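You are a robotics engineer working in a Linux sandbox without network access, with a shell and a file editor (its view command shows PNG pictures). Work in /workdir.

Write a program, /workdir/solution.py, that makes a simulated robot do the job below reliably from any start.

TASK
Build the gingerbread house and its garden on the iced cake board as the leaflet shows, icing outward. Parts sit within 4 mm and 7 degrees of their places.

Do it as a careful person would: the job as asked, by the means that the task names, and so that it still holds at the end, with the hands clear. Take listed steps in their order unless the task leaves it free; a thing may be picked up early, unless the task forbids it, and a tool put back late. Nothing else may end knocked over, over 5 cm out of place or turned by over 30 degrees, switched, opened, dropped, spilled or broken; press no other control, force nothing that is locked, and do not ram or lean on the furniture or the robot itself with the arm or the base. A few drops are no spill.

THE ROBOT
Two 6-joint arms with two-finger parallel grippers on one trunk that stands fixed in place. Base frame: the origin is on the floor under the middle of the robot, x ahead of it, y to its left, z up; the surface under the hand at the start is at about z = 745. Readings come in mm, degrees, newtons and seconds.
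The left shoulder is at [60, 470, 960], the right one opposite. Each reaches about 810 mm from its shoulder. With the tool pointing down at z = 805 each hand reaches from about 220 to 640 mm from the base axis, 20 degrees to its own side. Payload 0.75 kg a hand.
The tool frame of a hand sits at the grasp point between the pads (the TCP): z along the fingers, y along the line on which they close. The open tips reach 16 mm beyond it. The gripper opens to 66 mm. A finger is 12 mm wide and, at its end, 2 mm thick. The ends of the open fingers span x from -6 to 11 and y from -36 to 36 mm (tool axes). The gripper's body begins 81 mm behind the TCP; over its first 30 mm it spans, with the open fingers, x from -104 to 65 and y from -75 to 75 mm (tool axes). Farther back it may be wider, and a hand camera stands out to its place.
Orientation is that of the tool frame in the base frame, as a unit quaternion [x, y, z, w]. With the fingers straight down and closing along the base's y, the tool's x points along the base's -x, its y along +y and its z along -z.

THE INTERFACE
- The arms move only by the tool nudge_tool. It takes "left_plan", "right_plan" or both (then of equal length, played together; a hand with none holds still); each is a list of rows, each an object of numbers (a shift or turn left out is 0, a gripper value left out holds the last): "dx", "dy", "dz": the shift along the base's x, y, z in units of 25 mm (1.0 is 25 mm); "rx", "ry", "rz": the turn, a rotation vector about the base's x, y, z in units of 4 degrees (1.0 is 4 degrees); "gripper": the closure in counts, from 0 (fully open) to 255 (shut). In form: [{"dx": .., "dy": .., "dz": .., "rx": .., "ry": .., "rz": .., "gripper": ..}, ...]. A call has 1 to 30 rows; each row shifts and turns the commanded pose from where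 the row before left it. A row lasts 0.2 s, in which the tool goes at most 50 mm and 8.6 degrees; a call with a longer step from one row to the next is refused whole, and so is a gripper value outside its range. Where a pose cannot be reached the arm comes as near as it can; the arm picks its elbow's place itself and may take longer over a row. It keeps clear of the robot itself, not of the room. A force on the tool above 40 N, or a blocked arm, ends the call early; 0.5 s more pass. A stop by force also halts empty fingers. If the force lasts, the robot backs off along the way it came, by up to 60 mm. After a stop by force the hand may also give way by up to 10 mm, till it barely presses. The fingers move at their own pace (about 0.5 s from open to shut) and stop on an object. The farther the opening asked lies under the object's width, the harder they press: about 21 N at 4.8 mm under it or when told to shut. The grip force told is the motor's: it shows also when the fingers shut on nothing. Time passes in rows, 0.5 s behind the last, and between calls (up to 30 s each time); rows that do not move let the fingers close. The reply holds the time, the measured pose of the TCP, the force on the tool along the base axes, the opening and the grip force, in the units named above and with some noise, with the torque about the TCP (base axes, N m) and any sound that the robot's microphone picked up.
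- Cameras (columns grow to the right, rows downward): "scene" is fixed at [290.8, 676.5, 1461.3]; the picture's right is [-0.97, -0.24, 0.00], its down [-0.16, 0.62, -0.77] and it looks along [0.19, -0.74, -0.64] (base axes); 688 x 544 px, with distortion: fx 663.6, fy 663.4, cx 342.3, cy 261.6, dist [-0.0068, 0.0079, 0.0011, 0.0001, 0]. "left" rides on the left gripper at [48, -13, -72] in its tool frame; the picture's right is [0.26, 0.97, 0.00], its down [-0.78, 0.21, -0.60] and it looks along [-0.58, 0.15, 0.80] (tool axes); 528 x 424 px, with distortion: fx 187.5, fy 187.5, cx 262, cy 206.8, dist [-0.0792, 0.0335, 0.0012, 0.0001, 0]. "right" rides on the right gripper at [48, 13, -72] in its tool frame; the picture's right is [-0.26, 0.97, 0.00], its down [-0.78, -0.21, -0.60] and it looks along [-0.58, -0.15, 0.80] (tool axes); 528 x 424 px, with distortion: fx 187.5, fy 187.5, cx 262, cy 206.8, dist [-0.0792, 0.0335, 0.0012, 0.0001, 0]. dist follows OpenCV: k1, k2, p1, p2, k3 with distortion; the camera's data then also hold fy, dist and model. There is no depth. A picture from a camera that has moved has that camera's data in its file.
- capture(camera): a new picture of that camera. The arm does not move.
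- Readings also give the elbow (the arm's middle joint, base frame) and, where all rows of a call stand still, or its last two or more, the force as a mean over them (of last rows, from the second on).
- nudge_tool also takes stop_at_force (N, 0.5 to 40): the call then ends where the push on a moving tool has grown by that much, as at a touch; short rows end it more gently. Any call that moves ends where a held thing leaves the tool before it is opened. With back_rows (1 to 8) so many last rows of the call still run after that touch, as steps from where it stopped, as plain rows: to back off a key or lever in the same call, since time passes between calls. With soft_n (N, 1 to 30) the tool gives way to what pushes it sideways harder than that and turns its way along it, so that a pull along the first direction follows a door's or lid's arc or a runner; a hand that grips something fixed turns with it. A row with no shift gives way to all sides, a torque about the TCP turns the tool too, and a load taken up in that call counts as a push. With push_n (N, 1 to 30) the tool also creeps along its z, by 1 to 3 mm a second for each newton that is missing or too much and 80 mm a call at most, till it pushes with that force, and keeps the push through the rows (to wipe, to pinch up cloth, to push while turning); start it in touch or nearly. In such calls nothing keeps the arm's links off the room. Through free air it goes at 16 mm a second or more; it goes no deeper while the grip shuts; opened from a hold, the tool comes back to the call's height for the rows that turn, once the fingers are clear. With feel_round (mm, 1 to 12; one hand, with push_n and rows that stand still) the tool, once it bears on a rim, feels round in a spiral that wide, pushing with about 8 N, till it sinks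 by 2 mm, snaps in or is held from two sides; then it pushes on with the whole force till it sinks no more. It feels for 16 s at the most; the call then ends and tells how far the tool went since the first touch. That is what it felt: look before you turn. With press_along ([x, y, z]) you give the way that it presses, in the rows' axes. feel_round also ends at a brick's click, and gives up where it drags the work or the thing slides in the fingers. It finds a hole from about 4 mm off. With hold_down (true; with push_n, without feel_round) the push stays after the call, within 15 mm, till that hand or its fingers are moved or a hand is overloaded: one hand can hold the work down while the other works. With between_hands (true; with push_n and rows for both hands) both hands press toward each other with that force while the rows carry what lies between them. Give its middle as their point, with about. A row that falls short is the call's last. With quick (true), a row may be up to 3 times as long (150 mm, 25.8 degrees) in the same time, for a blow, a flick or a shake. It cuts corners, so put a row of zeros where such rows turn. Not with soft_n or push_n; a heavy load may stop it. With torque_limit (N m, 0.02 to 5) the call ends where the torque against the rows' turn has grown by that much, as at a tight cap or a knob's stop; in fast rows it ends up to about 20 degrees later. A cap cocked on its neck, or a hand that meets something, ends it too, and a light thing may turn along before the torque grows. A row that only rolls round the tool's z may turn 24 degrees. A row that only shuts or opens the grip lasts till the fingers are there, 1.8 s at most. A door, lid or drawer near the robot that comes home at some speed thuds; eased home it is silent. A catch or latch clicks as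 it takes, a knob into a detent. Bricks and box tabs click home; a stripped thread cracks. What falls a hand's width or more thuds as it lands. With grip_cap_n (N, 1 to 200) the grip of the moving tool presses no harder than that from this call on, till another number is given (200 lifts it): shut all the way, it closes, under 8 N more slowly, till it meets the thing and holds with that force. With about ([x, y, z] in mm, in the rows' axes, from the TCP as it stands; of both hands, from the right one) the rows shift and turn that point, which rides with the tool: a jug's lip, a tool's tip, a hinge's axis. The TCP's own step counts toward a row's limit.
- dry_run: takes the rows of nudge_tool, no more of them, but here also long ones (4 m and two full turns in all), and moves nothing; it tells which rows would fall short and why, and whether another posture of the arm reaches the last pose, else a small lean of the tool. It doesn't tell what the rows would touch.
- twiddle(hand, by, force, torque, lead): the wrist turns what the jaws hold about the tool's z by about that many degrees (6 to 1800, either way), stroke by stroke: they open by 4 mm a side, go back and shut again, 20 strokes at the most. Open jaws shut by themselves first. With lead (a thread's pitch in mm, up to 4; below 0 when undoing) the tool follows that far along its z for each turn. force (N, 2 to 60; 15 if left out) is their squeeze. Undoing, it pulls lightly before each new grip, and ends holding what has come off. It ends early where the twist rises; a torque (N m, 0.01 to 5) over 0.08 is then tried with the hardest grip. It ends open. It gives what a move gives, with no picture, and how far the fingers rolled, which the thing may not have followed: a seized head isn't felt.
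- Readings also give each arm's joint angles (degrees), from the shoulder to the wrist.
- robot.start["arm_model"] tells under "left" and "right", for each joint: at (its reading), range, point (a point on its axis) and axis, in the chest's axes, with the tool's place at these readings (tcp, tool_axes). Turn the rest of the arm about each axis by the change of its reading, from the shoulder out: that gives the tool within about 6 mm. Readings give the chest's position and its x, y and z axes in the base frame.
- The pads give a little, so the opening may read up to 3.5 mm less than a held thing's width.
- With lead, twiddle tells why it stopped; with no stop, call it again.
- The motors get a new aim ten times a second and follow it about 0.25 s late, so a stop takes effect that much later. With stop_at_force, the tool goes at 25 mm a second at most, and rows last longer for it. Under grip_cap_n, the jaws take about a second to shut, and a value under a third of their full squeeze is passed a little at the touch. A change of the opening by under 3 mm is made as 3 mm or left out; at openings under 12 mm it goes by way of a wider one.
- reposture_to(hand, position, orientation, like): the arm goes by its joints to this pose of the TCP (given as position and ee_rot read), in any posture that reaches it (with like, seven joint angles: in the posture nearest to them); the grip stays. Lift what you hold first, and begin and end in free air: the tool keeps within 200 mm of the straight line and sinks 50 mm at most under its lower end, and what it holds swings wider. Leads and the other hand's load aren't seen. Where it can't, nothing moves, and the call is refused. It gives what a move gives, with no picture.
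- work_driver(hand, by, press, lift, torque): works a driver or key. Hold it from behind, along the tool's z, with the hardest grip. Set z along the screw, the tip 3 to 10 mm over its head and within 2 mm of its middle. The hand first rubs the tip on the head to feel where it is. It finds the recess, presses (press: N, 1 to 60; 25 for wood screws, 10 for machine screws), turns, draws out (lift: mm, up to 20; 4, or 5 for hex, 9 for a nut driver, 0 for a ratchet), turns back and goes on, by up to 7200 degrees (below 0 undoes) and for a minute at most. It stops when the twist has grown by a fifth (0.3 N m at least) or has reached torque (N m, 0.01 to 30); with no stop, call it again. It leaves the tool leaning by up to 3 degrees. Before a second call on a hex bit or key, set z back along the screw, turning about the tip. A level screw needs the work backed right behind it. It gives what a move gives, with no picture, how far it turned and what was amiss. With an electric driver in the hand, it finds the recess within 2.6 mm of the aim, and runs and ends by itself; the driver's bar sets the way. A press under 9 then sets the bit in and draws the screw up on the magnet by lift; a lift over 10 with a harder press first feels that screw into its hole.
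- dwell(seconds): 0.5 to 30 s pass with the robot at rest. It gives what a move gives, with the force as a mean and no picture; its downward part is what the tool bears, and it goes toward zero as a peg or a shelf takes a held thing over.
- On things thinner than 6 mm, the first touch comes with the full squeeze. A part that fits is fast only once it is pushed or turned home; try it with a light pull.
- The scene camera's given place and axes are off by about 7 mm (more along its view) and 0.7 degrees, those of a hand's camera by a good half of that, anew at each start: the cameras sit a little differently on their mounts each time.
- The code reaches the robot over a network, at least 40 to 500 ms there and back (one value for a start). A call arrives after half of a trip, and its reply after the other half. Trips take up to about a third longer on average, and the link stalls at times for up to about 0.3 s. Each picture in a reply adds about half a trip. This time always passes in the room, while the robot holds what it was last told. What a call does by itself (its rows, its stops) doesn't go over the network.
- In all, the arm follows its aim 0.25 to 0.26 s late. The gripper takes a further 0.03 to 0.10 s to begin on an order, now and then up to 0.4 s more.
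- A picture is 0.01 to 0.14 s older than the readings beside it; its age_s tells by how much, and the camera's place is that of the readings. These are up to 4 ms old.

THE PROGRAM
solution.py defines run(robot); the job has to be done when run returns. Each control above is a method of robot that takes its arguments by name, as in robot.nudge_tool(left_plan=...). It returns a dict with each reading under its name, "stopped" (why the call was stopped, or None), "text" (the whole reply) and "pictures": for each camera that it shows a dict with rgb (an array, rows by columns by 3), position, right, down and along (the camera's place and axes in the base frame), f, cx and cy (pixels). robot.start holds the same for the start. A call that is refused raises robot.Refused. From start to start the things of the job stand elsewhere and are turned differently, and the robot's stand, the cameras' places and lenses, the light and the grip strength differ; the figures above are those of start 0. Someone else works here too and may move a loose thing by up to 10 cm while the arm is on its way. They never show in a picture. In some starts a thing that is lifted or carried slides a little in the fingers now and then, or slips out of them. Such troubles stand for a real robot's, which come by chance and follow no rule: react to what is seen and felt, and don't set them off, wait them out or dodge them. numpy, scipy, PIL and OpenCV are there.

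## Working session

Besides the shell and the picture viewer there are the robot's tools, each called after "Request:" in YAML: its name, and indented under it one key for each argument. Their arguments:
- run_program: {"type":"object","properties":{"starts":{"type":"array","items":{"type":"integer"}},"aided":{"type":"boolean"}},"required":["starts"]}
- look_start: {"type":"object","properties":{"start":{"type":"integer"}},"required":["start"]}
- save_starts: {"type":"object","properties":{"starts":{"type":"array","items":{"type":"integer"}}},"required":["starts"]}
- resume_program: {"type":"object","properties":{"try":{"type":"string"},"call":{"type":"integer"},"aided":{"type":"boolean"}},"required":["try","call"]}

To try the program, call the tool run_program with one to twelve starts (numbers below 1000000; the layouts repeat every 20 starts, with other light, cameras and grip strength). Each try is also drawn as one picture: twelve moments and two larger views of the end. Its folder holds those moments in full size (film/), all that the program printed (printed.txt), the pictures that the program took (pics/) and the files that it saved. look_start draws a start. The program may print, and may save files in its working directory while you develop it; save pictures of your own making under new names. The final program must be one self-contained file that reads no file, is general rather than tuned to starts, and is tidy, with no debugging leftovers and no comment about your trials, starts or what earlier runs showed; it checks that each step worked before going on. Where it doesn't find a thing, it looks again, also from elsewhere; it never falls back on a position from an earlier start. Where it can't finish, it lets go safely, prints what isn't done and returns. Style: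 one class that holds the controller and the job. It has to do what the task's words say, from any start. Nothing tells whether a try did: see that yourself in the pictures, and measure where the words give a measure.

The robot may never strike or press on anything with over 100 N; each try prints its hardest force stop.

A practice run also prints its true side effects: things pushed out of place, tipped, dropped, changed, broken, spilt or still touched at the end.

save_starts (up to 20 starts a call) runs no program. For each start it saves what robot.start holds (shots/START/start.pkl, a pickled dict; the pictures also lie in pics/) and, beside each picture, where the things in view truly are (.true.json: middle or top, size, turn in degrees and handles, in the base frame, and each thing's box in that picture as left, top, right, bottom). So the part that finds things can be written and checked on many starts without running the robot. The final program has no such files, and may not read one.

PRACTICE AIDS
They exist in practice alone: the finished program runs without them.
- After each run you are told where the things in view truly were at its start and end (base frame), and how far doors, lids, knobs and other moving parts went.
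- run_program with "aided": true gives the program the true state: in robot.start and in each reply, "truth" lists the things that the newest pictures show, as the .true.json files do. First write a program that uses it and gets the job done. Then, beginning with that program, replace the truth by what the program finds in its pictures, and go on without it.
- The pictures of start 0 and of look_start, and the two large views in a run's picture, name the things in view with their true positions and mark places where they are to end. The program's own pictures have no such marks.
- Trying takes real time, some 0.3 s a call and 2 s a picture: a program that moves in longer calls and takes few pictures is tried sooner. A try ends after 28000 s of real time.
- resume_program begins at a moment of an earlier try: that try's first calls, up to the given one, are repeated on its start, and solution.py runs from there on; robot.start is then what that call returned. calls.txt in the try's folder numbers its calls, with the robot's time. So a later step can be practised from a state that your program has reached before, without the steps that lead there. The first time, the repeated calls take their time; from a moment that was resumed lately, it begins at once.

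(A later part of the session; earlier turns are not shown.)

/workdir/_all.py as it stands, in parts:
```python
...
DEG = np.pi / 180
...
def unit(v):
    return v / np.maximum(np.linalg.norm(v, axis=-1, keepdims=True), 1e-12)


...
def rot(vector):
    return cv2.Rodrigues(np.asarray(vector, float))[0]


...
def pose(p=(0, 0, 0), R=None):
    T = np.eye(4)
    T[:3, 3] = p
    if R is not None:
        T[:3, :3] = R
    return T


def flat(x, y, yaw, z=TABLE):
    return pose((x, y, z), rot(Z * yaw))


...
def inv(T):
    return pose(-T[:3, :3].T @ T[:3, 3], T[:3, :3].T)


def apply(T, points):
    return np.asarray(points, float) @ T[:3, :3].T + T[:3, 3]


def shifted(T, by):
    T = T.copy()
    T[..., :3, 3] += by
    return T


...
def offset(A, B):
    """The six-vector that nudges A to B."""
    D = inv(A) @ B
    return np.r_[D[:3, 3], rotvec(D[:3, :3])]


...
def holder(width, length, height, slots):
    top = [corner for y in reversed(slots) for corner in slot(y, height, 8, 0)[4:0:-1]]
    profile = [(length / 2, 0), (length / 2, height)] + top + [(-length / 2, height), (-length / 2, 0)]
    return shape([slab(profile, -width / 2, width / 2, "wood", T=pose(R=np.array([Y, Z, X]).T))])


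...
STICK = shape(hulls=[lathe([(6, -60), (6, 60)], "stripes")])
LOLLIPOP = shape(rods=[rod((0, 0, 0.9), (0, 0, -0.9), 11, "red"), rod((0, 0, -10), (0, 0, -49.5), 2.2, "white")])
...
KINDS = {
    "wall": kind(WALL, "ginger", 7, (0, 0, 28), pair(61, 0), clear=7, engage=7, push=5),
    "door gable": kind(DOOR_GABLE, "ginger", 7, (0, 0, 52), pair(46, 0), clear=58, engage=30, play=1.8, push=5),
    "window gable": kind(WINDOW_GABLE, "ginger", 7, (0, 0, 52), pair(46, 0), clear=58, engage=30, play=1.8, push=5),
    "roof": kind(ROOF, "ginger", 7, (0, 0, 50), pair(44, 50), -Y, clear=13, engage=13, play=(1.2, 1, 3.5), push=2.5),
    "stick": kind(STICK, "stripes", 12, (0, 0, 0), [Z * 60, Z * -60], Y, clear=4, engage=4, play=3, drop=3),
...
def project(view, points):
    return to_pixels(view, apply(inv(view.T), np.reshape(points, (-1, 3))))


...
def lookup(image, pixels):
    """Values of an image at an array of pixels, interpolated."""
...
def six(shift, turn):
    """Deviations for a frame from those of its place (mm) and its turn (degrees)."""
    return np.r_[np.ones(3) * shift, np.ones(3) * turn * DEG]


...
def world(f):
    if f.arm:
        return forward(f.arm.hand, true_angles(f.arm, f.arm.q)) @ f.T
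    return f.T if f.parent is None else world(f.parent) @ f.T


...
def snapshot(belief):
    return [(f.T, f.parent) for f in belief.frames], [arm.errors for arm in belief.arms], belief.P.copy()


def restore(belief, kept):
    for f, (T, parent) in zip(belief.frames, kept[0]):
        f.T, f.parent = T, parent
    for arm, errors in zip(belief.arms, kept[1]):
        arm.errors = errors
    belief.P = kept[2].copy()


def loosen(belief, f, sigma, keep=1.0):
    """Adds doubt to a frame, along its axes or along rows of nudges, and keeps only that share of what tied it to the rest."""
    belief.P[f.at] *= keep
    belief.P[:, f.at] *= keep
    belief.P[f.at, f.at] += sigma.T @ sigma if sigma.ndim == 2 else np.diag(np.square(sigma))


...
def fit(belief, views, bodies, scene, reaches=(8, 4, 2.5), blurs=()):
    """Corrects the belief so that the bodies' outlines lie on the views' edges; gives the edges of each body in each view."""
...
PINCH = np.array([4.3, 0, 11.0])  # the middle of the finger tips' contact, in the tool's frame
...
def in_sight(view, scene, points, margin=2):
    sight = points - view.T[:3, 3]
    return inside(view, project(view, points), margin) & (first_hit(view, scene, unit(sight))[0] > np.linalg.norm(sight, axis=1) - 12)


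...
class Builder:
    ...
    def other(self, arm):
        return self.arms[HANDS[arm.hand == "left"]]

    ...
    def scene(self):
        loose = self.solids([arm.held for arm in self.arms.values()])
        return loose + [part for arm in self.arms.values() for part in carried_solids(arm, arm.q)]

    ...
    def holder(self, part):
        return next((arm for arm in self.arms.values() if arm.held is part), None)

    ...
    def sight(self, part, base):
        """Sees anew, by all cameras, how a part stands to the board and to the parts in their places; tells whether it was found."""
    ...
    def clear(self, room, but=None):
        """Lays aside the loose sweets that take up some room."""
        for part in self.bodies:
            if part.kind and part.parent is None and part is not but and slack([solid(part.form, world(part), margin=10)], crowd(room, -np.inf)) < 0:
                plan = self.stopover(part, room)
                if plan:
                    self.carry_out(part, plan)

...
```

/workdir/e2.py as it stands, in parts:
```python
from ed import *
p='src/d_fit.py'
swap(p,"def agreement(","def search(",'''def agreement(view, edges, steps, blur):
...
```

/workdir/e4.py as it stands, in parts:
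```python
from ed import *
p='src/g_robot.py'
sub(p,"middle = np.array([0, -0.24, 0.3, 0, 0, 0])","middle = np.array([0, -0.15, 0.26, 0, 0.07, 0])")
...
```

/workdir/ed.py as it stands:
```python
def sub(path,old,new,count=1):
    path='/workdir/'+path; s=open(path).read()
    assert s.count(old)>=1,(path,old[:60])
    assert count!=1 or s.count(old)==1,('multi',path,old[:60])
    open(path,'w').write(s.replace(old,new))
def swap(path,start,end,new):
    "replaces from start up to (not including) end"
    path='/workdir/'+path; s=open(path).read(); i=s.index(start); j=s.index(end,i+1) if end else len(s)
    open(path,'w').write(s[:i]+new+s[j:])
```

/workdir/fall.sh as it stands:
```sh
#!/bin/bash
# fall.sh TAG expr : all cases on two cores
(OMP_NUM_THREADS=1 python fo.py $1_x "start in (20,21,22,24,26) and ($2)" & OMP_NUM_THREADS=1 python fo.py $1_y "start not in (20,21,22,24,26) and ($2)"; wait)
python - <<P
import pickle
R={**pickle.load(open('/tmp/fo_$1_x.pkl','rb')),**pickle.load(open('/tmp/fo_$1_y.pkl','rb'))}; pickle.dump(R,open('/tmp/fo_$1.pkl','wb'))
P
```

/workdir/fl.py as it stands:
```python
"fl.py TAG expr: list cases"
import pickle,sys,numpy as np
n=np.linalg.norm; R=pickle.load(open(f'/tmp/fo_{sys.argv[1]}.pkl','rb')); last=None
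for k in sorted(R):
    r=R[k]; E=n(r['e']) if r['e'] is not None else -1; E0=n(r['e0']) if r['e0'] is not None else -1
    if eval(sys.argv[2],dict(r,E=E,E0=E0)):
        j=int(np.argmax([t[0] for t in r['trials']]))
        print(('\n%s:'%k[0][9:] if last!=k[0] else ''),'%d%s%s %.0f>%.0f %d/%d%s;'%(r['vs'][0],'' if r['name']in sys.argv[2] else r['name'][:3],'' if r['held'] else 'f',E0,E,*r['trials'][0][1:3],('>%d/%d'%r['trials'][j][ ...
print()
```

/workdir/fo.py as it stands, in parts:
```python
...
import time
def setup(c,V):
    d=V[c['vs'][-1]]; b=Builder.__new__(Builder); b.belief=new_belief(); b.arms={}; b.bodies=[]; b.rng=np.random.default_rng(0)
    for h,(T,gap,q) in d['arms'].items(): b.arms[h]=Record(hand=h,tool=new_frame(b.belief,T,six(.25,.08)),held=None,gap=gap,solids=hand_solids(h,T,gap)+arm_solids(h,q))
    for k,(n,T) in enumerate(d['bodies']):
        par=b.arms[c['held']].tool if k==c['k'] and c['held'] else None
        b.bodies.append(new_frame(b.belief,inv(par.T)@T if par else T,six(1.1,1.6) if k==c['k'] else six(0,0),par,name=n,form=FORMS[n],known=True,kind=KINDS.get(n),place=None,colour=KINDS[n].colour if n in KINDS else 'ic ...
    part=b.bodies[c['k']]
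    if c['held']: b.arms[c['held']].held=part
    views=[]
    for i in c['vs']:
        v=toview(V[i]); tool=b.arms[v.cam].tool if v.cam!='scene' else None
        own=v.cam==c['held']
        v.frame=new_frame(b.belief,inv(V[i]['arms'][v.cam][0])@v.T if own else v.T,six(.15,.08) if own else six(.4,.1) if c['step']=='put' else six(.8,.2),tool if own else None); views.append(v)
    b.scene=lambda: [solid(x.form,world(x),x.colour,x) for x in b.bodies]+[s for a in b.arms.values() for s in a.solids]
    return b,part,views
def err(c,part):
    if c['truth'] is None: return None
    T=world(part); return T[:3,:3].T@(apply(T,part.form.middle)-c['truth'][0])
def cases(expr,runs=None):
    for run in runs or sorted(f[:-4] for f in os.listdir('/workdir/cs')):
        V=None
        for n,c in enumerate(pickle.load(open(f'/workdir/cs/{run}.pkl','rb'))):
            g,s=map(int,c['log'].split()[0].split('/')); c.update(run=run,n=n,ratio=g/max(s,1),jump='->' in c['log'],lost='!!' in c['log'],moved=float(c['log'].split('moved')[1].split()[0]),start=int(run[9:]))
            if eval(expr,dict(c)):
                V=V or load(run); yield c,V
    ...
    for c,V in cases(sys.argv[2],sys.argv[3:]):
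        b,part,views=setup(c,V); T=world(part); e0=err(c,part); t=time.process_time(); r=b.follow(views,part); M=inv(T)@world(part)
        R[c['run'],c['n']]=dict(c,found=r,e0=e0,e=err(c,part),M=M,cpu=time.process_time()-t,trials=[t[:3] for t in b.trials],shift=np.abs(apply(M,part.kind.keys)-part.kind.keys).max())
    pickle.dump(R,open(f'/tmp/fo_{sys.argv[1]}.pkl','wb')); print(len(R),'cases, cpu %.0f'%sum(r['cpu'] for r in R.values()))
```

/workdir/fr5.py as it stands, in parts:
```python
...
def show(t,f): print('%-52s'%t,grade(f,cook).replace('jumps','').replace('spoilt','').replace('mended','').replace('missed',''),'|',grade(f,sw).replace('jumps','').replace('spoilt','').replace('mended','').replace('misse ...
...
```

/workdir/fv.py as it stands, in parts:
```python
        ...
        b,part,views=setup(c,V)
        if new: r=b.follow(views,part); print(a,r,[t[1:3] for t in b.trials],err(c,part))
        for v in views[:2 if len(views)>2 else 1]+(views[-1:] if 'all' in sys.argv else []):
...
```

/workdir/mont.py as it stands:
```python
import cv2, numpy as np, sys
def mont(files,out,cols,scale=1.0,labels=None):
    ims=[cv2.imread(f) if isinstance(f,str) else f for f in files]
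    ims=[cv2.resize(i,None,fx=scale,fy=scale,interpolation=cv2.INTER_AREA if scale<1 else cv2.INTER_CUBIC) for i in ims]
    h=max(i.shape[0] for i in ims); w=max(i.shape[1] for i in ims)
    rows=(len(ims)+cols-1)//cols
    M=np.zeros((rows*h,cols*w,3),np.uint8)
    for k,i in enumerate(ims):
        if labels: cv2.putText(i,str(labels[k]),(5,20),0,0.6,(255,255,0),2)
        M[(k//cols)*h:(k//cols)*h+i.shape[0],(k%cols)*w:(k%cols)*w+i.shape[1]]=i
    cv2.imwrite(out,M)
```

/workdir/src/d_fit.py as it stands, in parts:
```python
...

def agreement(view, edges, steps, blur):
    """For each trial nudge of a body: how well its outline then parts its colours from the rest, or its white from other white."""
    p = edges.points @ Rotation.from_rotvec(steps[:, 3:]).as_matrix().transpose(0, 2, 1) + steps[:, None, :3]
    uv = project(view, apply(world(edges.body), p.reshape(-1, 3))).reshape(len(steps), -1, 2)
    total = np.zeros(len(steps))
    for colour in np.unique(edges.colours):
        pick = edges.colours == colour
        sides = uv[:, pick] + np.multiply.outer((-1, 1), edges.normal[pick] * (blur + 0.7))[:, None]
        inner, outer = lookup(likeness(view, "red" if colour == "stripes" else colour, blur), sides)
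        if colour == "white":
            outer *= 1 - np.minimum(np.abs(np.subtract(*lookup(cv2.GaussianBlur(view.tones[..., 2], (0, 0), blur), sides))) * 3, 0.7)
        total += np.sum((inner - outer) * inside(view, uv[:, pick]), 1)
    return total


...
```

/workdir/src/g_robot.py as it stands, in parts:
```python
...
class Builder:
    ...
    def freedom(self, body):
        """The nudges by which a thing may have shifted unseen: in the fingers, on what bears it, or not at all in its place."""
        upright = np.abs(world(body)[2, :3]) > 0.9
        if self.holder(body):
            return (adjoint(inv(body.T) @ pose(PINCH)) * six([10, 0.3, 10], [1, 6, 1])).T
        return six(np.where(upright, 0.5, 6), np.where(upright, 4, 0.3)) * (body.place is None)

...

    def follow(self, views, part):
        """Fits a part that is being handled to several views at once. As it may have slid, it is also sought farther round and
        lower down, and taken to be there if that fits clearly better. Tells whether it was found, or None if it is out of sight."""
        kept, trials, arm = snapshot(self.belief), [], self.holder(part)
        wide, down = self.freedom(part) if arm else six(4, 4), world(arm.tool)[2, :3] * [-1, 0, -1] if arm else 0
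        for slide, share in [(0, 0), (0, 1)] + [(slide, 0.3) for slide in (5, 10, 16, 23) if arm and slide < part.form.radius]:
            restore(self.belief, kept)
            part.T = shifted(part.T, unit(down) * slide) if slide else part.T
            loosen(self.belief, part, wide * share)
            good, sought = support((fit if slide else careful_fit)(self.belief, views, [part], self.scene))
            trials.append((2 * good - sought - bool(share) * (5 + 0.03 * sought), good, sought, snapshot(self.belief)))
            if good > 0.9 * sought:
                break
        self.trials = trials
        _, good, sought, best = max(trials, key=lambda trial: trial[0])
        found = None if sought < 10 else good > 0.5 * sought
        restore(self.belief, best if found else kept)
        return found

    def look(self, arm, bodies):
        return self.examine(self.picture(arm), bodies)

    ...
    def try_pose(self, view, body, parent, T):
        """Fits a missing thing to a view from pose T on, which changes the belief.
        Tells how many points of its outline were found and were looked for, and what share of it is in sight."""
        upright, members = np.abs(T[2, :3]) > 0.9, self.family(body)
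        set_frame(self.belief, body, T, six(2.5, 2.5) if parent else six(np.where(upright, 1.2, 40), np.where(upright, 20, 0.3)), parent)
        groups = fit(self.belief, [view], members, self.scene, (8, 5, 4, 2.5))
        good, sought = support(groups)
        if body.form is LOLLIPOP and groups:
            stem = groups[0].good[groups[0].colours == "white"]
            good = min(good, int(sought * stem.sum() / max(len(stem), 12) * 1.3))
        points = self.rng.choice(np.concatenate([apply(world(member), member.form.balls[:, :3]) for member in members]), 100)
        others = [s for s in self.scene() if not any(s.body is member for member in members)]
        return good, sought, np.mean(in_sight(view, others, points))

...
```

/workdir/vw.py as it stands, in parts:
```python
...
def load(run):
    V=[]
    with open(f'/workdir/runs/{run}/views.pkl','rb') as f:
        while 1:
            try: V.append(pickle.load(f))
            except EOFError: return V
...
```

View /workdir/v/o.png

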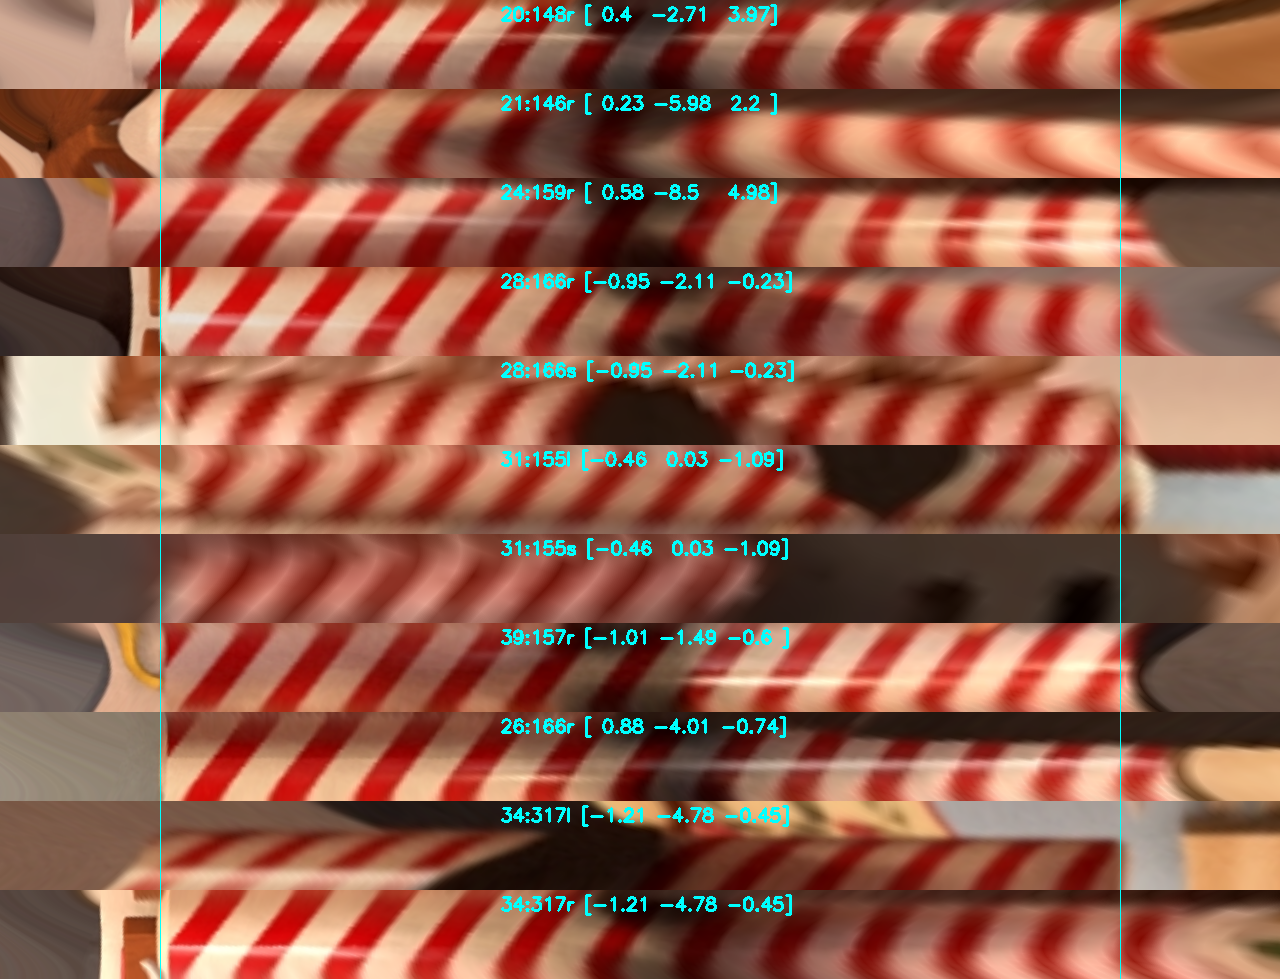

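```bash
cd /workdir && cat > t52.py <<'E'
from fo import *
def stripe_ends(view, T, scene, wide=1.1):
    eye = apply(inv(T), view.T[:3, 3])
    z, angle = np.mgrid[-75:75.1:0.5, -wide:wide:9j]
    angle += np.arctan2(eye[1], eye[0])
    points = apply(T, np.stack([6 * np.cos(angle), 6 * np.sin(angle), z], -1).reshape(-1, 3))
    red, shown = lookup(view.tones, project(view, points))[:, 0].reshape(z.shape), in_sight(view, scene, points).reshape(z.shape)
    ends = []
    for end in (-1, 1):
        outer = z[:, 0] * end > 30
        r, zz = red[outer][::end], z[outer, 0][::end]
        white, deep = np.percentile(r[:40], (25, 85))
        if shown[outer][::end][20:80].mean() < 0.85 or deep - white < 0.25:
            return None
        striped = np.minimum((r.max(1) - white), (deep - r.min(1))) / (deep - white)
        ends.append(zz[np.argmax(np.cumsum(np.minimum(striped, 1) - 0.5))])
    return ends
if __name__=='__main__':
  E=[]
  for c,V in cases("name=='stick'"):
    b,part,views=setup(c,V); kept=snapshot(b.belief); fit(b.belief,views,[part],b.scene); e=err(c,part); others=[s for s in b.scene() if s.body is not part]
    if e is None: continue
    for v in views:
        x=[stripe_ends(v,world(part),others,w) for w in (.9,1.1,1.3)]
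        if x[1]: E.append((c['start'],c['vs'][0],'own' if v.cam==c['held'] else 'scn' if v.cam=='scene' else 'oth',e[2],[(np.mean(y),y[1]-y[0]) if y else (0,0) for y in x]))
  for who in ('own','oth','scn'):
    for k in range(3):
        A=np.array([(x[3],*x[4][k]) for x in E if x[2]==who]); ok=np.abs(A[:,2]-120)<4.1; d=(A[:,0]+A[:,1])[ok]
        print(who,k,len(A),'ok',ok.sum(),'len med %.1f'%np.median(A[:,2]),'rms before %.1f after %.1f max %.1f'%(np.sqrt(np.mean(A[ok,0]**2)),np.sqrt(np.mean(d**2)),np.abs(d).max()))
  print([(x[0],x[1],x[2],round(x[3],1),x[4][1][1]) for x in E if x[2]=='oth' and abs(x[4][1][1]-120)>4])
  import json
  for n in range(20):
    t=json.load(open(glob.glob(f'shots/{n}/pics/*scene*.true.json')[0])); t=t if isinstance(t,list) else t.get('things',t)
    s=[x for x in t if 'stick' in x['name']]; cb=[x for x in t if 'candy' in x['name'] and 'stick' not in x['name']]
    if s and cb: print(apply(inv(flat(*cb[0]['centre'][:2],cb[0]['yaw']*DEG)),s[0]['centre'])[:2].round(1),end=' ')
E
python t52.py
```

```text
own 0 30 ok 28 len med 119.5 rms before 3.9 after 2.5 max 5.7
own 1 30 ok 24 len med 120.0 rms before 4.0 after 1.9 max 4.2
own 2 30 ok 23 len med 120.5 rms before 4.1 after 2.1 max 4.2
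oth 0 34 ok 18 len med 118.2 rms before 4.0 after 2.6 max 5.1
oth 1 34 ok 18 len med 120.2 rms before 3.9 after 2.5 max 5.0
oth 2 34 ok 15 len med 121.8 rms before 4.2 after 2.6 max 5.2
scn 0 11 ok 1 len med 111.5 rms before 0.6 after 0.9 max 0.9
scn 1 11 ok 3 len med 113.5 rms before 2.8 after 1.1 max 1.6
scn 2 11 ok 4 len med 114.0 rms before 2.5 after 1.3 max 1.9
[(22, 161, 'oth', np.float64(10.0), np.float64(115.0)), (24, 162, 'oth', np.float64(6.2), np.float64(115.0)), (24, 165, 'oth', np.float64(6.7), np.float64(115.0)), (24, 168, 'oth', np.float64(2.0), np.float64(137.5)), (24, 168, 'oth', np.float64(2.0), np.float64(126.0)), (24, 171, 'oth', np.float64(1.8), np.float64(126.0)), (26, 174, 'oth', np.float64(6.2), np.float64(124.5)), (28, 168, 'oth', np.float64(0.4), np.float64(124.5)), (30, 170, 'oth', np.float64(0.5), np.float64(113.5)), (31, 155, 'oth', np.float64(-1.1), np.float64(130.5)), (34, 141, 'oth', np.float64(0.7), np.float64(114.5)), (34, 147, 'oth', np.float64(4.9), np.float64(124.5)), (36, 144, 'oth', np.float64(3.7), np.float64(114.5)), (36, 147, 'oth', np.float64(3.6), np.float64(114.5)), (36, 150, 'oth', np.float64(3.6), np.float64(113.5)), (36, 153, 'oth', np.float64(3.8), np.float64(134.0))]
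```

```bash
cd /workdir && cat >> t52.py <<'E'
  print()
  last=None
  for x in E:
    if abs(x[4][1][1]-120)<4.1: print(('\n%d:'%x[0] if x[0]!=last else ''),'%d%s %.1f>%.1f;'%(x[1],x[2][:2],x[3],x[3]+x[4][1][0]),end=''); last=x[0]
E
python t52.py | tail -12; echo; for r in runs/018_*; do echo -n "${r#*start}: "; awk '/put stick/{p=1} /plan green tree/{p=0} p&&/SIGHT/{l=$0} END{print l}' $r/log.txt | sed 's/.*SIGHT//'; done; python - <<'E'
import json,glob
t=json.load(open(glob.glob('/workdir/shots/0/pics/*scene*.true.json')[0])); t=t if isinstance(t,list) else t.get('things',t); print([x['name'] for x in t])
E
```

```text
[(22, 161, 'oth', np.float64(10.0), np.float64(115.0)), (24, 162, 'oth', np.float64(6.2), np.float64(115.0)), (24, 165, 'oth', np.float64(6.7), np.float64(115.0)), (24, 168, 'oth', np.float64(2.0), np.float64(137.5)), (24, 168, 'oth', np.float64(2.0), np.float64(126.0)), (24, 171, 'oth', np.float64(1.8), np.float64(126.0)), (26, 174, 'oth', np.float64(6.2), np.float64(124.5)), (28, 168, 'oth', np.float64(0.4), np.float64(124.5)), (30, 170, 'oth', np.float64(0.5), np.float64(113.5)), (31, 155, 'oth', np.float64(-1.1), np.float64(130.5)), (34, 141, 'oth', np.float64(0.7), np.float64(114.5)), (34, 147, 'oth', np.float64(4.9), np.float64(124.5)), (36, 144, 'oth', np.float64(3.7), np.float64(114.5)), (36, 147, 'oth', np.float64(3.6), np.float64(114.5)), (36, 150, 'oth', np.float64(3.6), np.float64(113.5)), (36, 153, 'oth', np.float64(3.8), np.float64(134.0))]


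20: 154ot -0.5>0.5;
22: 157ow 9.5>0.2; 159ow 8.7>-0.1; 161ow 10.0>0.0; 164ow 7.1>0.1; 167ot 7.1>2.6;
24: 155ow 0.6>-0.2; 157ow 1.6>1.3; 162ow 6.2>2.7; 165ot 6.7>5.0; 171ot 1.8>2.5; 179ow 1.2>4.2; 182ow 1.3>2.8; 185ot 1.1>4.1;
26: 168ot 6.1>-0.6; 171ot 6.3>1.8; 174ot 6.2>1.7;
28: 164ow 0.5>0.7; 168ow 0.4>2.1; 171ow 0.4>1.6; 174ot 0.6>1.4; 174sc 0.6>0.9;
30: 166ow 2.6>2.9; 168ow 0.2>0.2; 170ow 0.5>0.8; 173ow 1.1>1.1; 176ot 1.0>1.0;
34: 137ow -1.6>-1.6; 139ow 0.8>2.0; 141ow 0.7>1.7; 144ot 4.2>2.0; 147ot 4.9>3.1; 147sc 4.9>-0.4; 317ot -0.4>-0.4; 317ow -0.4>3.1; 320ot -0.3>4.0; 323ot -0.1>3.9; 323ot -0.1>-0.1; 323sc -0.1>1.6;
36: 153ot 3.8>2.0;
39: 155ow -3.5>-2.3; 157ow -0.6>1.7; 159ow 0.1>1.6; 162ow 1.6>2.8; 165ot 0.7>1.7;
20:  h 0.5 top 0.9 (-0.0 -1.3) ang 0.4 doubt 1.2 ERR [-0.3  0.2 -0.5]
21:  h -0.2 top 1.2 (0.7 -0.8) ang 1.3 doubt 0.8 ERR [ 1.  -0.4  1.3]
22:  h 1.0 top 1.2 (0.3 -0.2) ang 0.2 doubt 0.9 ERR [1.4 0.7 7.1]
24:  h 0.6 top 1.2 (0.4 -0.9) ang 0.5 doubt 0.8 ERR [0.2 0.3 0.9]
25:  h 0.8 top 0.9 (0.7 0.9) ang 1.1 doubt 0.7 ERR [-0.5  0.3  0.7]
26:  h -0.0 top 0.2 (0.6 0.5) ang 0.3 doubt 1.0 ERR [ 0.8 -0.2  6. ]
28:  h -0.4 top 0.7 (-0.9 0.6) ang 1.2 doubt 0.8 ERR [-0.4 -0.7  0.6]
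30:  h 0.2 top 0.3 (-0.2 -0.1) ang 0.1 doubt 1.3 ERR [-0.5 -0.   0.8]
31:  h 1.0 top 1.5 (0.8 -2.1) ang 0.7 doubt 0.8 ERR [-0.2  0.5  1. ]
34:  h 0.2 top 0.5 (0.3 -0.3) ang 0.5 doubt 0.8 ERR [-1.  -0.1 -0.2]
36:  h 0.4 top 2.0 (0.4 -0.8) ang 1.6 doubt 0.8 ERR [0.4 0.1 2.1]
39:  h -0.3 top 0.1 (0.3 -1.0) ang 1.2 doubt 0.8 ERR [ 0.1 -0.6  0.9]
['iced cake board', 'gingerbread wall', 'door gable', 'gingerbread roof panel', 'gingerbread wall', 'window gable', 'gingerbread roof panel', 'green tree cookie', 'white tree cookie', 'green tree cookie', 'white tree cookie', 'peppermint stick', 'lollipop', 'lollipop', 'red gumdrop', 'yellow gumdrop']
```

```bash
cd /workdir && cat > t54.py <<'E'
from fo import *
def stripe_ends(view, T, scene, wide=1.0, share=.5, mix=0):
    eye = apply(inv(T), view.T[:3, 3])
    z, angle = np.mgrid[30:75:0.5, -wide:wide:9j]
    angle, inner, ends = angle + np.arctan2(eye[1], eye[0]), z < 50, []
    for end in (-1, 1):
        points = apply(T, np.stack([6 * np.cos(angle), 6 * np.sin(angle), end * z], -1).reshape(-1, 3))
        red = lookup(view.tones, project(view, points))[:, 0].reshape(z.shape)
        red -= red[inner].mean()
        helix = np.exp(1j * (end * z * np.pi / 5 + 2 * angle))
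        wave = 2 * np.mean((red / helix)[inner])
        if np.mean(in_sight(view, scene, points)[180:720]) < 0.85 or abs(wave) < max(0.1, 0.7 * red[inner].std()):
            return None
        match = np.mean(np.clip(red / abs(wave), -1, 1) * (wave * helix).real / abs(wave), 1)
        ends.append(end*(z[np.argmax(np.cumsum(match - share * match[:40].mean())), 0] + 0.25))
    return ends
from t52 import stripe_ends as other
E=[]; P=[(1,.5),(1,.7),(1.25,.5),(1.25,.7),(.7,.6)]
for c,V in cases("name=='stick'"):
    b,part,views=setup(c,V); fit(b.belief,views,[part],b.scene); e=err(c,part); others=[s for s in b.scene() if s.body is not part]
    if e is None: continue
    for v in views:
        x=[stripe_ends(v,world(part),others,*p) for p in P]+[other(v,world(part),others)]
        E.append((c['start'],c['vs'][0],'own' if v.cam==c['held'] else 'scn' if v.cam=='scene' else 'oth',e[2],[(np.mean(y),y[1]-y[0]) if y else (0,0) for y in x]))
for k in range(len(P)+1):
  for who in ('own','oth'):
        A=np.array([(x[3],*x[4][k]) for x in E if x[2]==who]); ok=np.abs(A[:,2]-120)<4.1; d=(A[:,0]+A[:,1])[ok]
        print((P+['free'])[k],who,(A[:,2]>0).sum(),'ok',ok.sum(),'len med %.1f'%np.median(A[A[:,2]>0,2]),'before %.1f after mean %.1f sd %.1f max %.1f'%(np.sqrt(np.mean(A[ok,0]**2)),d.mean(),d.std(),np.abs(d).max()),end=' | ')
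  print()
E
python t54.py
```

```text
(1, 0.5) own 33 ok 31 len med 119.0 before 3.5 after mean 0.6 sd 1.8 max 3.8 | (1, 0.5) oth 34 ok 24 len med 120.2 before 4.0 after mean 0.4 sd 1.7 max 3.5 | 
(1, 0.7) own 33 ok 25 len med 117.0 before 3.8 after mean 0.2 sd 1.6 max 3.8 | (1, 0.7) oth 34 ok 14 len med 115.0 before 3.6 after mean 1.2 sd 0.9 max 3.3 | 
(1.25, 0.5) own 28 ok 26 len med 119.2 before 3.9 after mean 0.9 sd 1.6 max 3.5 | (1.25, 0.5) oth 32 ok 20 len med 117.5 before 4.0 after mean 1.1 sd 1.1 max 3.8 | 
(1.25, 0.7) own 28 ok 23 len med 117.5 before 3.7 after mean 0.3 sd 1.7 max 3.8 | (1.25, 0.7) oth 32 ok 12 len med 114.5 before 3.8 after mean 1.3 sd 1.4 max 3.5 | 
(0.7, 0.6) own 34 ok 21 len med 118.0 before 4.2 after mean 0.6 sd 2.1 max 3.8 | (0.7, 0.6) oth 36 ok 30 len med 121.8 before 3.9 after mean 0.2 sd 1.7 max 3.9 | 
free own 30 ok 24 len med 120.0 before 4.0 after mean 1.2 sd 1.5 max 4.2 | free oth 34 ok 18 len med 120.2 before 3.9 after mean 2.0 sd 1.6 max 5.0 | 
```

```bash
cd /workdir && cat ed.py && grep -n "def doubt" -A8 src/*.py | head -12; grep -n "def loosen" -A8 src/*.py | head -12; cat > e1.py <<'E'
from ed import *
sub('src/d_fit.py','''def agreement(view, edges, steps, blur):''','''def stem_share(groups, least):
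    """The share of a lollipop's stem that was found, where at least so many of its points should show."""
    good = np.concatenate([edges.good[edges.colours == "white"] for edges in groups] + [[]])
    return good.sum() / max(len(good), least), len(good)


def votes(groups, own):
    """The votes for a part's pose, and all votes. Each view has a limited say on each colour: a small one if it is from the
    camera on the part's own hand, which sees it edge-on, and a large one on a lollipop's stem."""
    total = np.zeros(2)
    for edges in groups:
        for colour in np.unique(edges.colours):
            good = edges.good[(edges.colours == colour) & (edges.good | ~edges.dark)]
            say = (0.3 if edges.view.frame is own else 1) * (3 if edges.body.form is LOLLIPOP and colour == "white" else 1)
            total += np.array([good.sum(), len(good)]) * say * 25 / max(len(good), 25)
    return total


def stripe_shift(view, T, scene):
    """How much farther along its axis than at pose T the stick lies, going by where its spiral stripes end; None if unclear."""
    eye = apply(inv(T), view.T[:3, 3])
    z, angle = np.mgrid[30:75:0.5, -1:1:9j]
    angle, inner, ends = angle + np.arctan2(eye[1], eye[0]), z < 50, []
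    for end in (-1, 1):
        points = apply(T, np.stack([6 * np.cos(angle), 6 * np.sin(angle), end * z], -1).reshape(-1, 3))
        red = lookup(view.tones, project(view, points))[:, 0].reshape(z.shape)
        red -= red[inner].mean()
        spiral = np.exp(1j * (end * z * np.pi / 5 + 2 * angle))
        wave = 2 * np.mean((red / spiral)[inner])
        if np.mean(in_sight(view, scene, points)[180:720]) < 0.85 or abs(wave) < max(0.1, 0.7 * red[inner].std()):
            return None
        match = np.mean(np.clip(red / abs(wave), -1, 1) * (wave * spiral).real, 1)
        ends.append(z[np.argmax(np.cumsum(match - match[inner[:, 0]].mean() / 2)), 0] + 0.25)
    return (ends[1] - ends[0]) / 2 if abs(sum(ends) - 120) < 4.1 else None


def agreement(view, edges, steps, blur):''')
swap('src/g_robot.py','    def follow(self, views, part):','    def look(self, arm, bodies):','''    def slips(self, part):
        """The poses that a part in hand may have taken, each with its share of the part's freedom, its handicap,
        and the share of votes for a likelier pose that makes it needless to try."""
        arm, slips = self.holder(part), [(part.T, 0, 0, 1), (part.T, 0.15, 0.04, 0.8), (part.T, 0.4, 0.13, 0.8), (part.T, 1, 0.13, 0.8)]
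        if arm:
            down = unit(world(arm.tool)[2, :3] * [-1, 0, -1])
            slips += [(inv(arm.grasp.G), 0.15, 0.06, 0.9)] * bool(np.abs(offset(part.T, inv(arm.grasp.G)) / six(2.5, 3)).max() > 1)
            slips += [(shifted(part.T, down * slide), 0.3, 0.13, 0.8) for slide in (5, 10, 16, 23) if slide < part.form.radius / 2.5]
            slips += [(pose(PINCH, rot(Y * side * turn * DEG)) @ shifted(part.T, down * slide - PINCH), 0.5, 0.16, 0.65)
                      for turn in (15, 30, 45, 62) for side in (-1, 1) for slide in (0, 14)[:1 + bool(part.form.slabs)] if part.form.radius > 25]
        return slips

    def follow(self, views, part):
        """Fits a part that is being handled to several views at once. As it may have slid or turned, it is also sought farther
        round, and taken to be there if that fits clearly better. Tells whether it was found, or None if it is out of sight."""
        kept, arm, best = snapshot(self.belief), self.holder(part), None
        wide = self.freedom(part) if arm else six(4, 4)
        for T, share, handicap, enough in self.slips(part):
            if best is None or best.good < enough * best.cast:
                restore(self.belief, kept)
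                part.T = T
                loosen(self.belief, part, wide * share)
                groups = (careful_fit if share > 0.35 else fit)(self.belief, views, [part], self.scene)
                good, cast = votes(groups, arm and arm.camera)
                merit = (good + 6) / (cast + 20) - handicap
                if best is None or merit > best.merit:
                    best = Record(merit=merit, good=good, cast=cast, groups=groups, belief=snapshot(self.belief))
        found = None if best.cast < 5 else bool(best.good > 0.5 * best.cast)
        restore(self.belief, best.belief if found else kept)
        if found and part.form is LOLLIPOP:
            share, sought = stem_share(best.groups, 1)
            return None if sought < 8 else bool(share > 0.45)
        if found and part.form is STICK:
            self.follow_stripes(views, part)
        return found

    def follow_stripes(self, views, stick):
        """Corrects the stick along its axis, where the edge of a stripe was taken for its end."""
        for view in views:
            view.T = world(view.frame)
        shifts = [shift for view in views if (shift := stripe_shift(view, world(stick), self.scene())) is not None]
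        if shifts and abs(np.mean(shifts)) > 2.5:
            stick.T = stick.T @ pose(Z * np.mean(shifts))
            loosen(self.belief, stick, six([0, 0, 1.5], 0))
            fit(self.belief, views, [stick], self.scene, (3, 2.5))

''')
sub('src/g_robot.py','''            stem = groups[0].good[groups[0].colours == "white"]
            good = min(good, int(sought * stem.sum() / max(len(stem), 12) * 1.3))''','''            good = min(good, int(sought * stem_share(groups, 12)[0] * 1.3))''')
sub('src/g_robot.py','if body.form is LOLLIPOP and groups:','if body.form is LOLLIPOP:')
s=open('fo.py').read()
s=s.replace("if c['held']: b.arms[c['held']].held=part","if c['held']: b.arms[c['held']].held=part; b.arms[c['held']].grasp=Record(G=inv(part.T)); b.arms[c['held']].camera=None")
s=s.replace("views.append(v)\n","views.append(v)\n        if own: b.arms[c['held']].camera=v.frame\n")
s=s.replace("trials=[t[:3] for t in b.trials]","trials=[(0,*VO[0]),(1,*max(VO,key=lambda v:(v[0]+6)/(v[1]+20)))]").replace("t=time.process_time(); r=b.follow","t=time.process_time(); VO.clear(); r=b.follow")
s=s.replace("def setup(c,V):","VO=[]\nimport dev\n_votes=dev.votes\ndef _v(*a): r=_votes(*a); VO.append(r); return r\ndev.votes=_v\ndef setup(c,V):")
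open('fo.py','w').write(s)
E
python e1.py; sed -i 's/\[t\[1:3\] for t in b.trials\]/np.round(VO).tolist()/' fv.py; python -c "
from dev import *
print({k:round(v.form.radius) for k,v in KINDS.items()})"; ./fall.sh n1 "not (start==22 and vs[0]>300) and not (start==25 and 283<vs[0]<484)"; python fa.py base n1
```

```text
def sub(path,old,new,count=1):
    path='/workdir/'+path; s=open(path).read()
    assert s.count(old)>=1,(path,old[:60])
    assert count!=1 or s.count(old)==1,('multi',path,old[:60])
    open(path,'w').write(s.replace(old,new))
def swap(path,start,end,new):
    "replaces from start up to (not including) end"
    path='/workdir/'+path; s=open(path).read(); i=s.index(start); j=s.index(end,i+1) if end else len(s)
    open(path,'w').write(s[:i]+new+s[j:])
src/cc_belief.py:77:def doubt(belief, f, other, points=((0, 0, 0),)):
src/cc_belief.py-78-    """The largest deviation (mm) of points of a frame against another frame."""
src/cc_belief.py-79-    J = relative_sensitivity(belief, f, other)
src/cc_belief.py-80-    S = J @ belief.P @ J.T
src/cc_belief.py-81-    moves = [adjoint(pose(-np.array(p, float)))[:3] for p in points]
src/cc_belief.py-82-    return max(np.sqrt(np.linalg.eigvalsh(A @ S @ A.T)[-1]) for A in moves)
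src/cc_belief.py-83-
src/cc_belief.py-84-
src/cc_belief.py-85-def shift_belief(belief, step):
src/cc_belief.py:105:def loosen(belief, f, sigma, keep=1.0):
src/cc_belief.py-106-    """Adds doubt to a frame, along its axes or along rows of nudges, and keeps only that share of what tied it to the rest."""
src/cc_belief.py-107-    belief.P[f.at] *= keep
src/cc_belief.py-108-    belief.P[:, f.at] *= keep
src/cc_belief.py-109-    belief.P[f.at, f.at] += sigma.T @ sigma if sigma.ndim == 2 else np.diag(np.square(sigma))
src/cc_belief.py-110-
src/cc_belief.py-111-
src/cc_belief.py-112-def set_frame(belief, f, T, sigma, parent=None):
src/cc_belief.py-113-    f.T, f.parent = T, parent
{'wall': 68, 'door gable': 91, 'window gable': 91, 'roof': 81, 'stick': 60, 'green tree': 46, 'white tree': 53, 'lollipop': 32, 'red gumdrop': 16, 'yellow gumdrop': 16, 'green gumdrop': 16}
591 cases, cpu 224
858 cases, cpu 235
gable       | n125 med 0.82 p90 1.5 found&>5: 2 spoilt 2 lost&<4: 0 lost 0 cpu 0.30 | n125 med 0.83 p90 1.5 found&>5: 1 spoilt 0 lost&<4: 0 lost 0 cpu 0.14
green tree  | n106 med 1.05 p90 1.8 found&>5: 2 spoilt 2 lost&<4: 0 lost 0 cpu 0.27 | n106 med 1.06 p90 1.6 found&>5: 2 spoilt 0 lost&<4: 0 lost 0 cpu 0.20
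gum         | n111 med 1.21 p90 2.4 found&>5: 3 spoilt 3 lost&<4: 0 lost 0 cpu 0.09 | n111 med 1.13 p90 1.9 found&>5: 0 spoilt 0 lost&<4: 1 lost 1 cpu 0.12
lollipop    | n178 med 1.36 p90 13.0 found&>5: 34 spoilt 11 lost&<4: 0 lost 10 cpu 0.23 | n178 med 1.24 p90 10.2 found&>5: 10 spoilt 1 lost&<4: 4 lost 20 cpu 0.49
roof        | n104 med 1.40 p90 3.7 found&>5: 5 spoilt 4 lost&<4: 0 lost 0 cpu 0.27 | n104 med 1.37 p90 2.9 found&>5: 3 spoilt 1 lost&<4: 0 lost 0 cpu 0.34
stick       | n60 med 1.93 p90 6.4 found&>5: 15 spoilt 1 lost&<4: 0 lost 0 cpu 0.28 | n60 med 1.37 p90 4.8 found&>5: 5 spoilt 0 lost&<4: 0 lost 0 cpu 0.67
wall        | n100 med 1.17 p90 1.9 found&>5: 0 spoilt 0 lost&<4: 0 lost 0 cpu 0.19 | n100 med 1.18 p90 1.9 found&>5: 0 spoilt 0 lost&<4: 0 lost 0 cpu 0.08
white tree  | n141 med 1.39 p90 13.1 found&>5: 10 spoilt 4 lost&<4: 1 lost 24 cpu 0.33 | n141 med 1.21 p90 3.6 found&>5: 7 spoilt 0 lost&<4: 1 lost 4 cpu 0.76
```

```bash
cd /workdir && python fl.py n1 "(E>4.5 and step=='put' or found is False or E>E0+2.5)" | cut -c1-900;  python fl.py n1 "found is None and step=='put'" | cut -c1-300
```

```text
20: 148sti 6>5 26/47>28/45;
21: 146sti 6>6 22/38>22/31; 260lol 2>2 3/8>5/7!; 286lol 8>8 3/7>4/7!; 289lol 8>8 13/43>30/57!; 292lol 8>7 4/6>5/8!; 295lol 8>8 4/7>5/7!; 298lol 10>10 4/7>7/12!; 301lolf 26>26 3/31>3/31!; 304lolf 26>26 15/74>16/74!; 307lolf 26>26 14/61>14/61!;
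22: 96win 9>10 7/10>8/11; 145roo 5>5 23/32>24/32; 164sti 8>7 41/57>43/57; 234whi 18>5 9/22>17/25; 242whi 18>18 17/44>30/53!; 257whi 14>13 8/16>15/18; 260whi 13>9 10/23>23/32; 293whi 24>24 4/21>6/13!; 296whi 24>24 6/24>8/18!; 299whi 23>11 8/26>9/14;
24: 159sti 10>5 18/48>31/44; 165stif 6>7 44/71>53/70; 276lol 9>9 30/90>41/75!; 294lol 11>11 54/78>56/78; 300lol 12>13 33/59>34/54!; 303lol 11>10 24/60>38/58; 306lol 11>11 30/58>38/61!; 309lol 11>11 31/61>53/95!; 315lol 14>13 38/75>44/78; 318lol 14>4 24/62>41/66!; 321lol 14>14 29/52>68/99!; 324lol 14>14 36/59>37/59; 327lol 16>16 23/52>21/30!; 333lolf 23>23 12/81>20/74!; 336lolf 23>23 7/75>16/74!; 339lolf 23>23 9/35>12/34!;
25: 190gre 7>5 22/30>25/30; 212whi 1>1 3/7>5/7!; 220whi 8>8 16/26>22/30; 223whi 8>8 18/26>18/26; 226whi 8>8 18/27>19/28; 229whi 8>8 16/26>16/26; 257lol 4>4 11/30>16/30!; 259lol 13>13 37/103>15/27!; 262lol 15>2 24/97>60/104!; 265lol 8>2 18/86>53/95!; 274lolf 23>23 6/134>33/89!; 277lolf 23>24 11/117>36/58!; 280lolf 17>25 33/61>47/53!;
26: 123roo 9>8 29/57>39/57; 126roo 8>15 23/48>32/45; 129roo 13>15 20/46>33/43;
28: 119roo 5>5 9/13>11/14; 202gre 5>5 15/19>16/19; 224whi 5>5 4/7>5/7;
30: 23lol 6>6 28/54>32/54!; 25lol 10>7 12/40>26/45!; 341redf 3>3 12/27>18/29!;
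34: 36gre -1>-1 2/7>5/7!; 55wal 5>5 40/44>40/44; 147stif 5>5 38/75>46/75; 315sti 5>5 23/32>23/32;
36: 97win 5>5 8/12>10/15; 114roo 6>5 15/16>15/16; 175gre 1>1 14/32>21/32!;

20: 263red 1>1 4/4>4/4!;
21: 268lol 2>2 9/16>12/15!; 271lol 2>2 12/15>12/15!; 274lol 2>3 11/15>11/15!; 277lol 3>3 10/15>10/13!; 280lol 4>4 10/15>10/15!; 283lol 5>4 5/14>10/12!; 286lol 8>8 3/7>4/7!; 292lol 8>7 4/6>5/8!; 295lol 8>8 4/7>5/7!; 298lol 10>10 4/7>7/12!;
24: 271lol 1>1 4/8>6/8!;
25: 277lolf 23>24 11/117>36/58!; 280lolf 17>25 33/61>47/53!;
28: 258lol 3>3 13/16>13/16!;
```

```bash
cd /workdir && cat > t55.py <<'E'
from fo import *
import dev
_s=dev.stripe_shift; L=[]
def ss(view,T,scene): r=_s(view,T,scene); L.append('%s%s'%(view.cam[0],'-' if r is None else '%.1f'%r)); return r
dev.stripe_shift=ss
_f=Builder.follow_stripes
def fs(b,v,p): L.append('[%.1f]'%err(c,p)[2]); _f(b,v,p)
Builder.follow_stripes=fs
last=None
for c,V in cases("name=='stick' and truth is not None"):
    b,part,views=setup(c,V); L.clear(); b.follow(views,part); e=err(c,part)
    if abs(e[2])>2.4 or abs(float(L[0][1:-1]))>2.4: print(c['start'],c['vs'][0],' '.join(L),'-> %.1f'%e[2],end=' | ')
E
python t55.py
```

```text
20 144 [-5.4] r- s- -> -5.4 | 20 146 [4.9] r-4.5 s- -> 0.6 | 20 148 [4.0] l- r- s- -> 4.0 | 22 157 [9.5] r-9.5 s- -> 0.7 | 22 159 [9.1] r-9.5 s- -> -0.8 | 22 161 [10.0] l-11.5 r-10.5 s- -> -0.6 | 22 164 [7.1] l- r- s- -> 7.1 | 22 167 [7.1] l- r-7.0 s- -> 1.0 | 24 159 [4.6] l- r- s- -> 4.6 | 24 162 [6.2] l-5.0 r-4.0 s- -> 1.6 | 24 165 [6.7] l- r- s- -> 6.7 | 26 168 [6.1] l-7.5 r- s- -> -0.3 | 26 171 [6.3] l-6.8 r- s- -> 0.3 | 26 174 [6.2] l-6.2 r- s- -> -0.2 | 30 166 [2.6] r0.0 s- -> 2.6 | 34 144 [4.5] l-7.2 r-3.8 s- -> -0.4 | 34 147 [4.9] l- r-2.5 s- -> 4.9 | 36 144 [3.7] l- r- s- -> 3.7 | 36 147 [3.6] l-3.8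 r- s- -> 0.5 | 36 153 [3.8] l-2.8 r- s- -> 0.6 | 39 155 [-3.5] r-0.2 s- -> -3.5 | 
```

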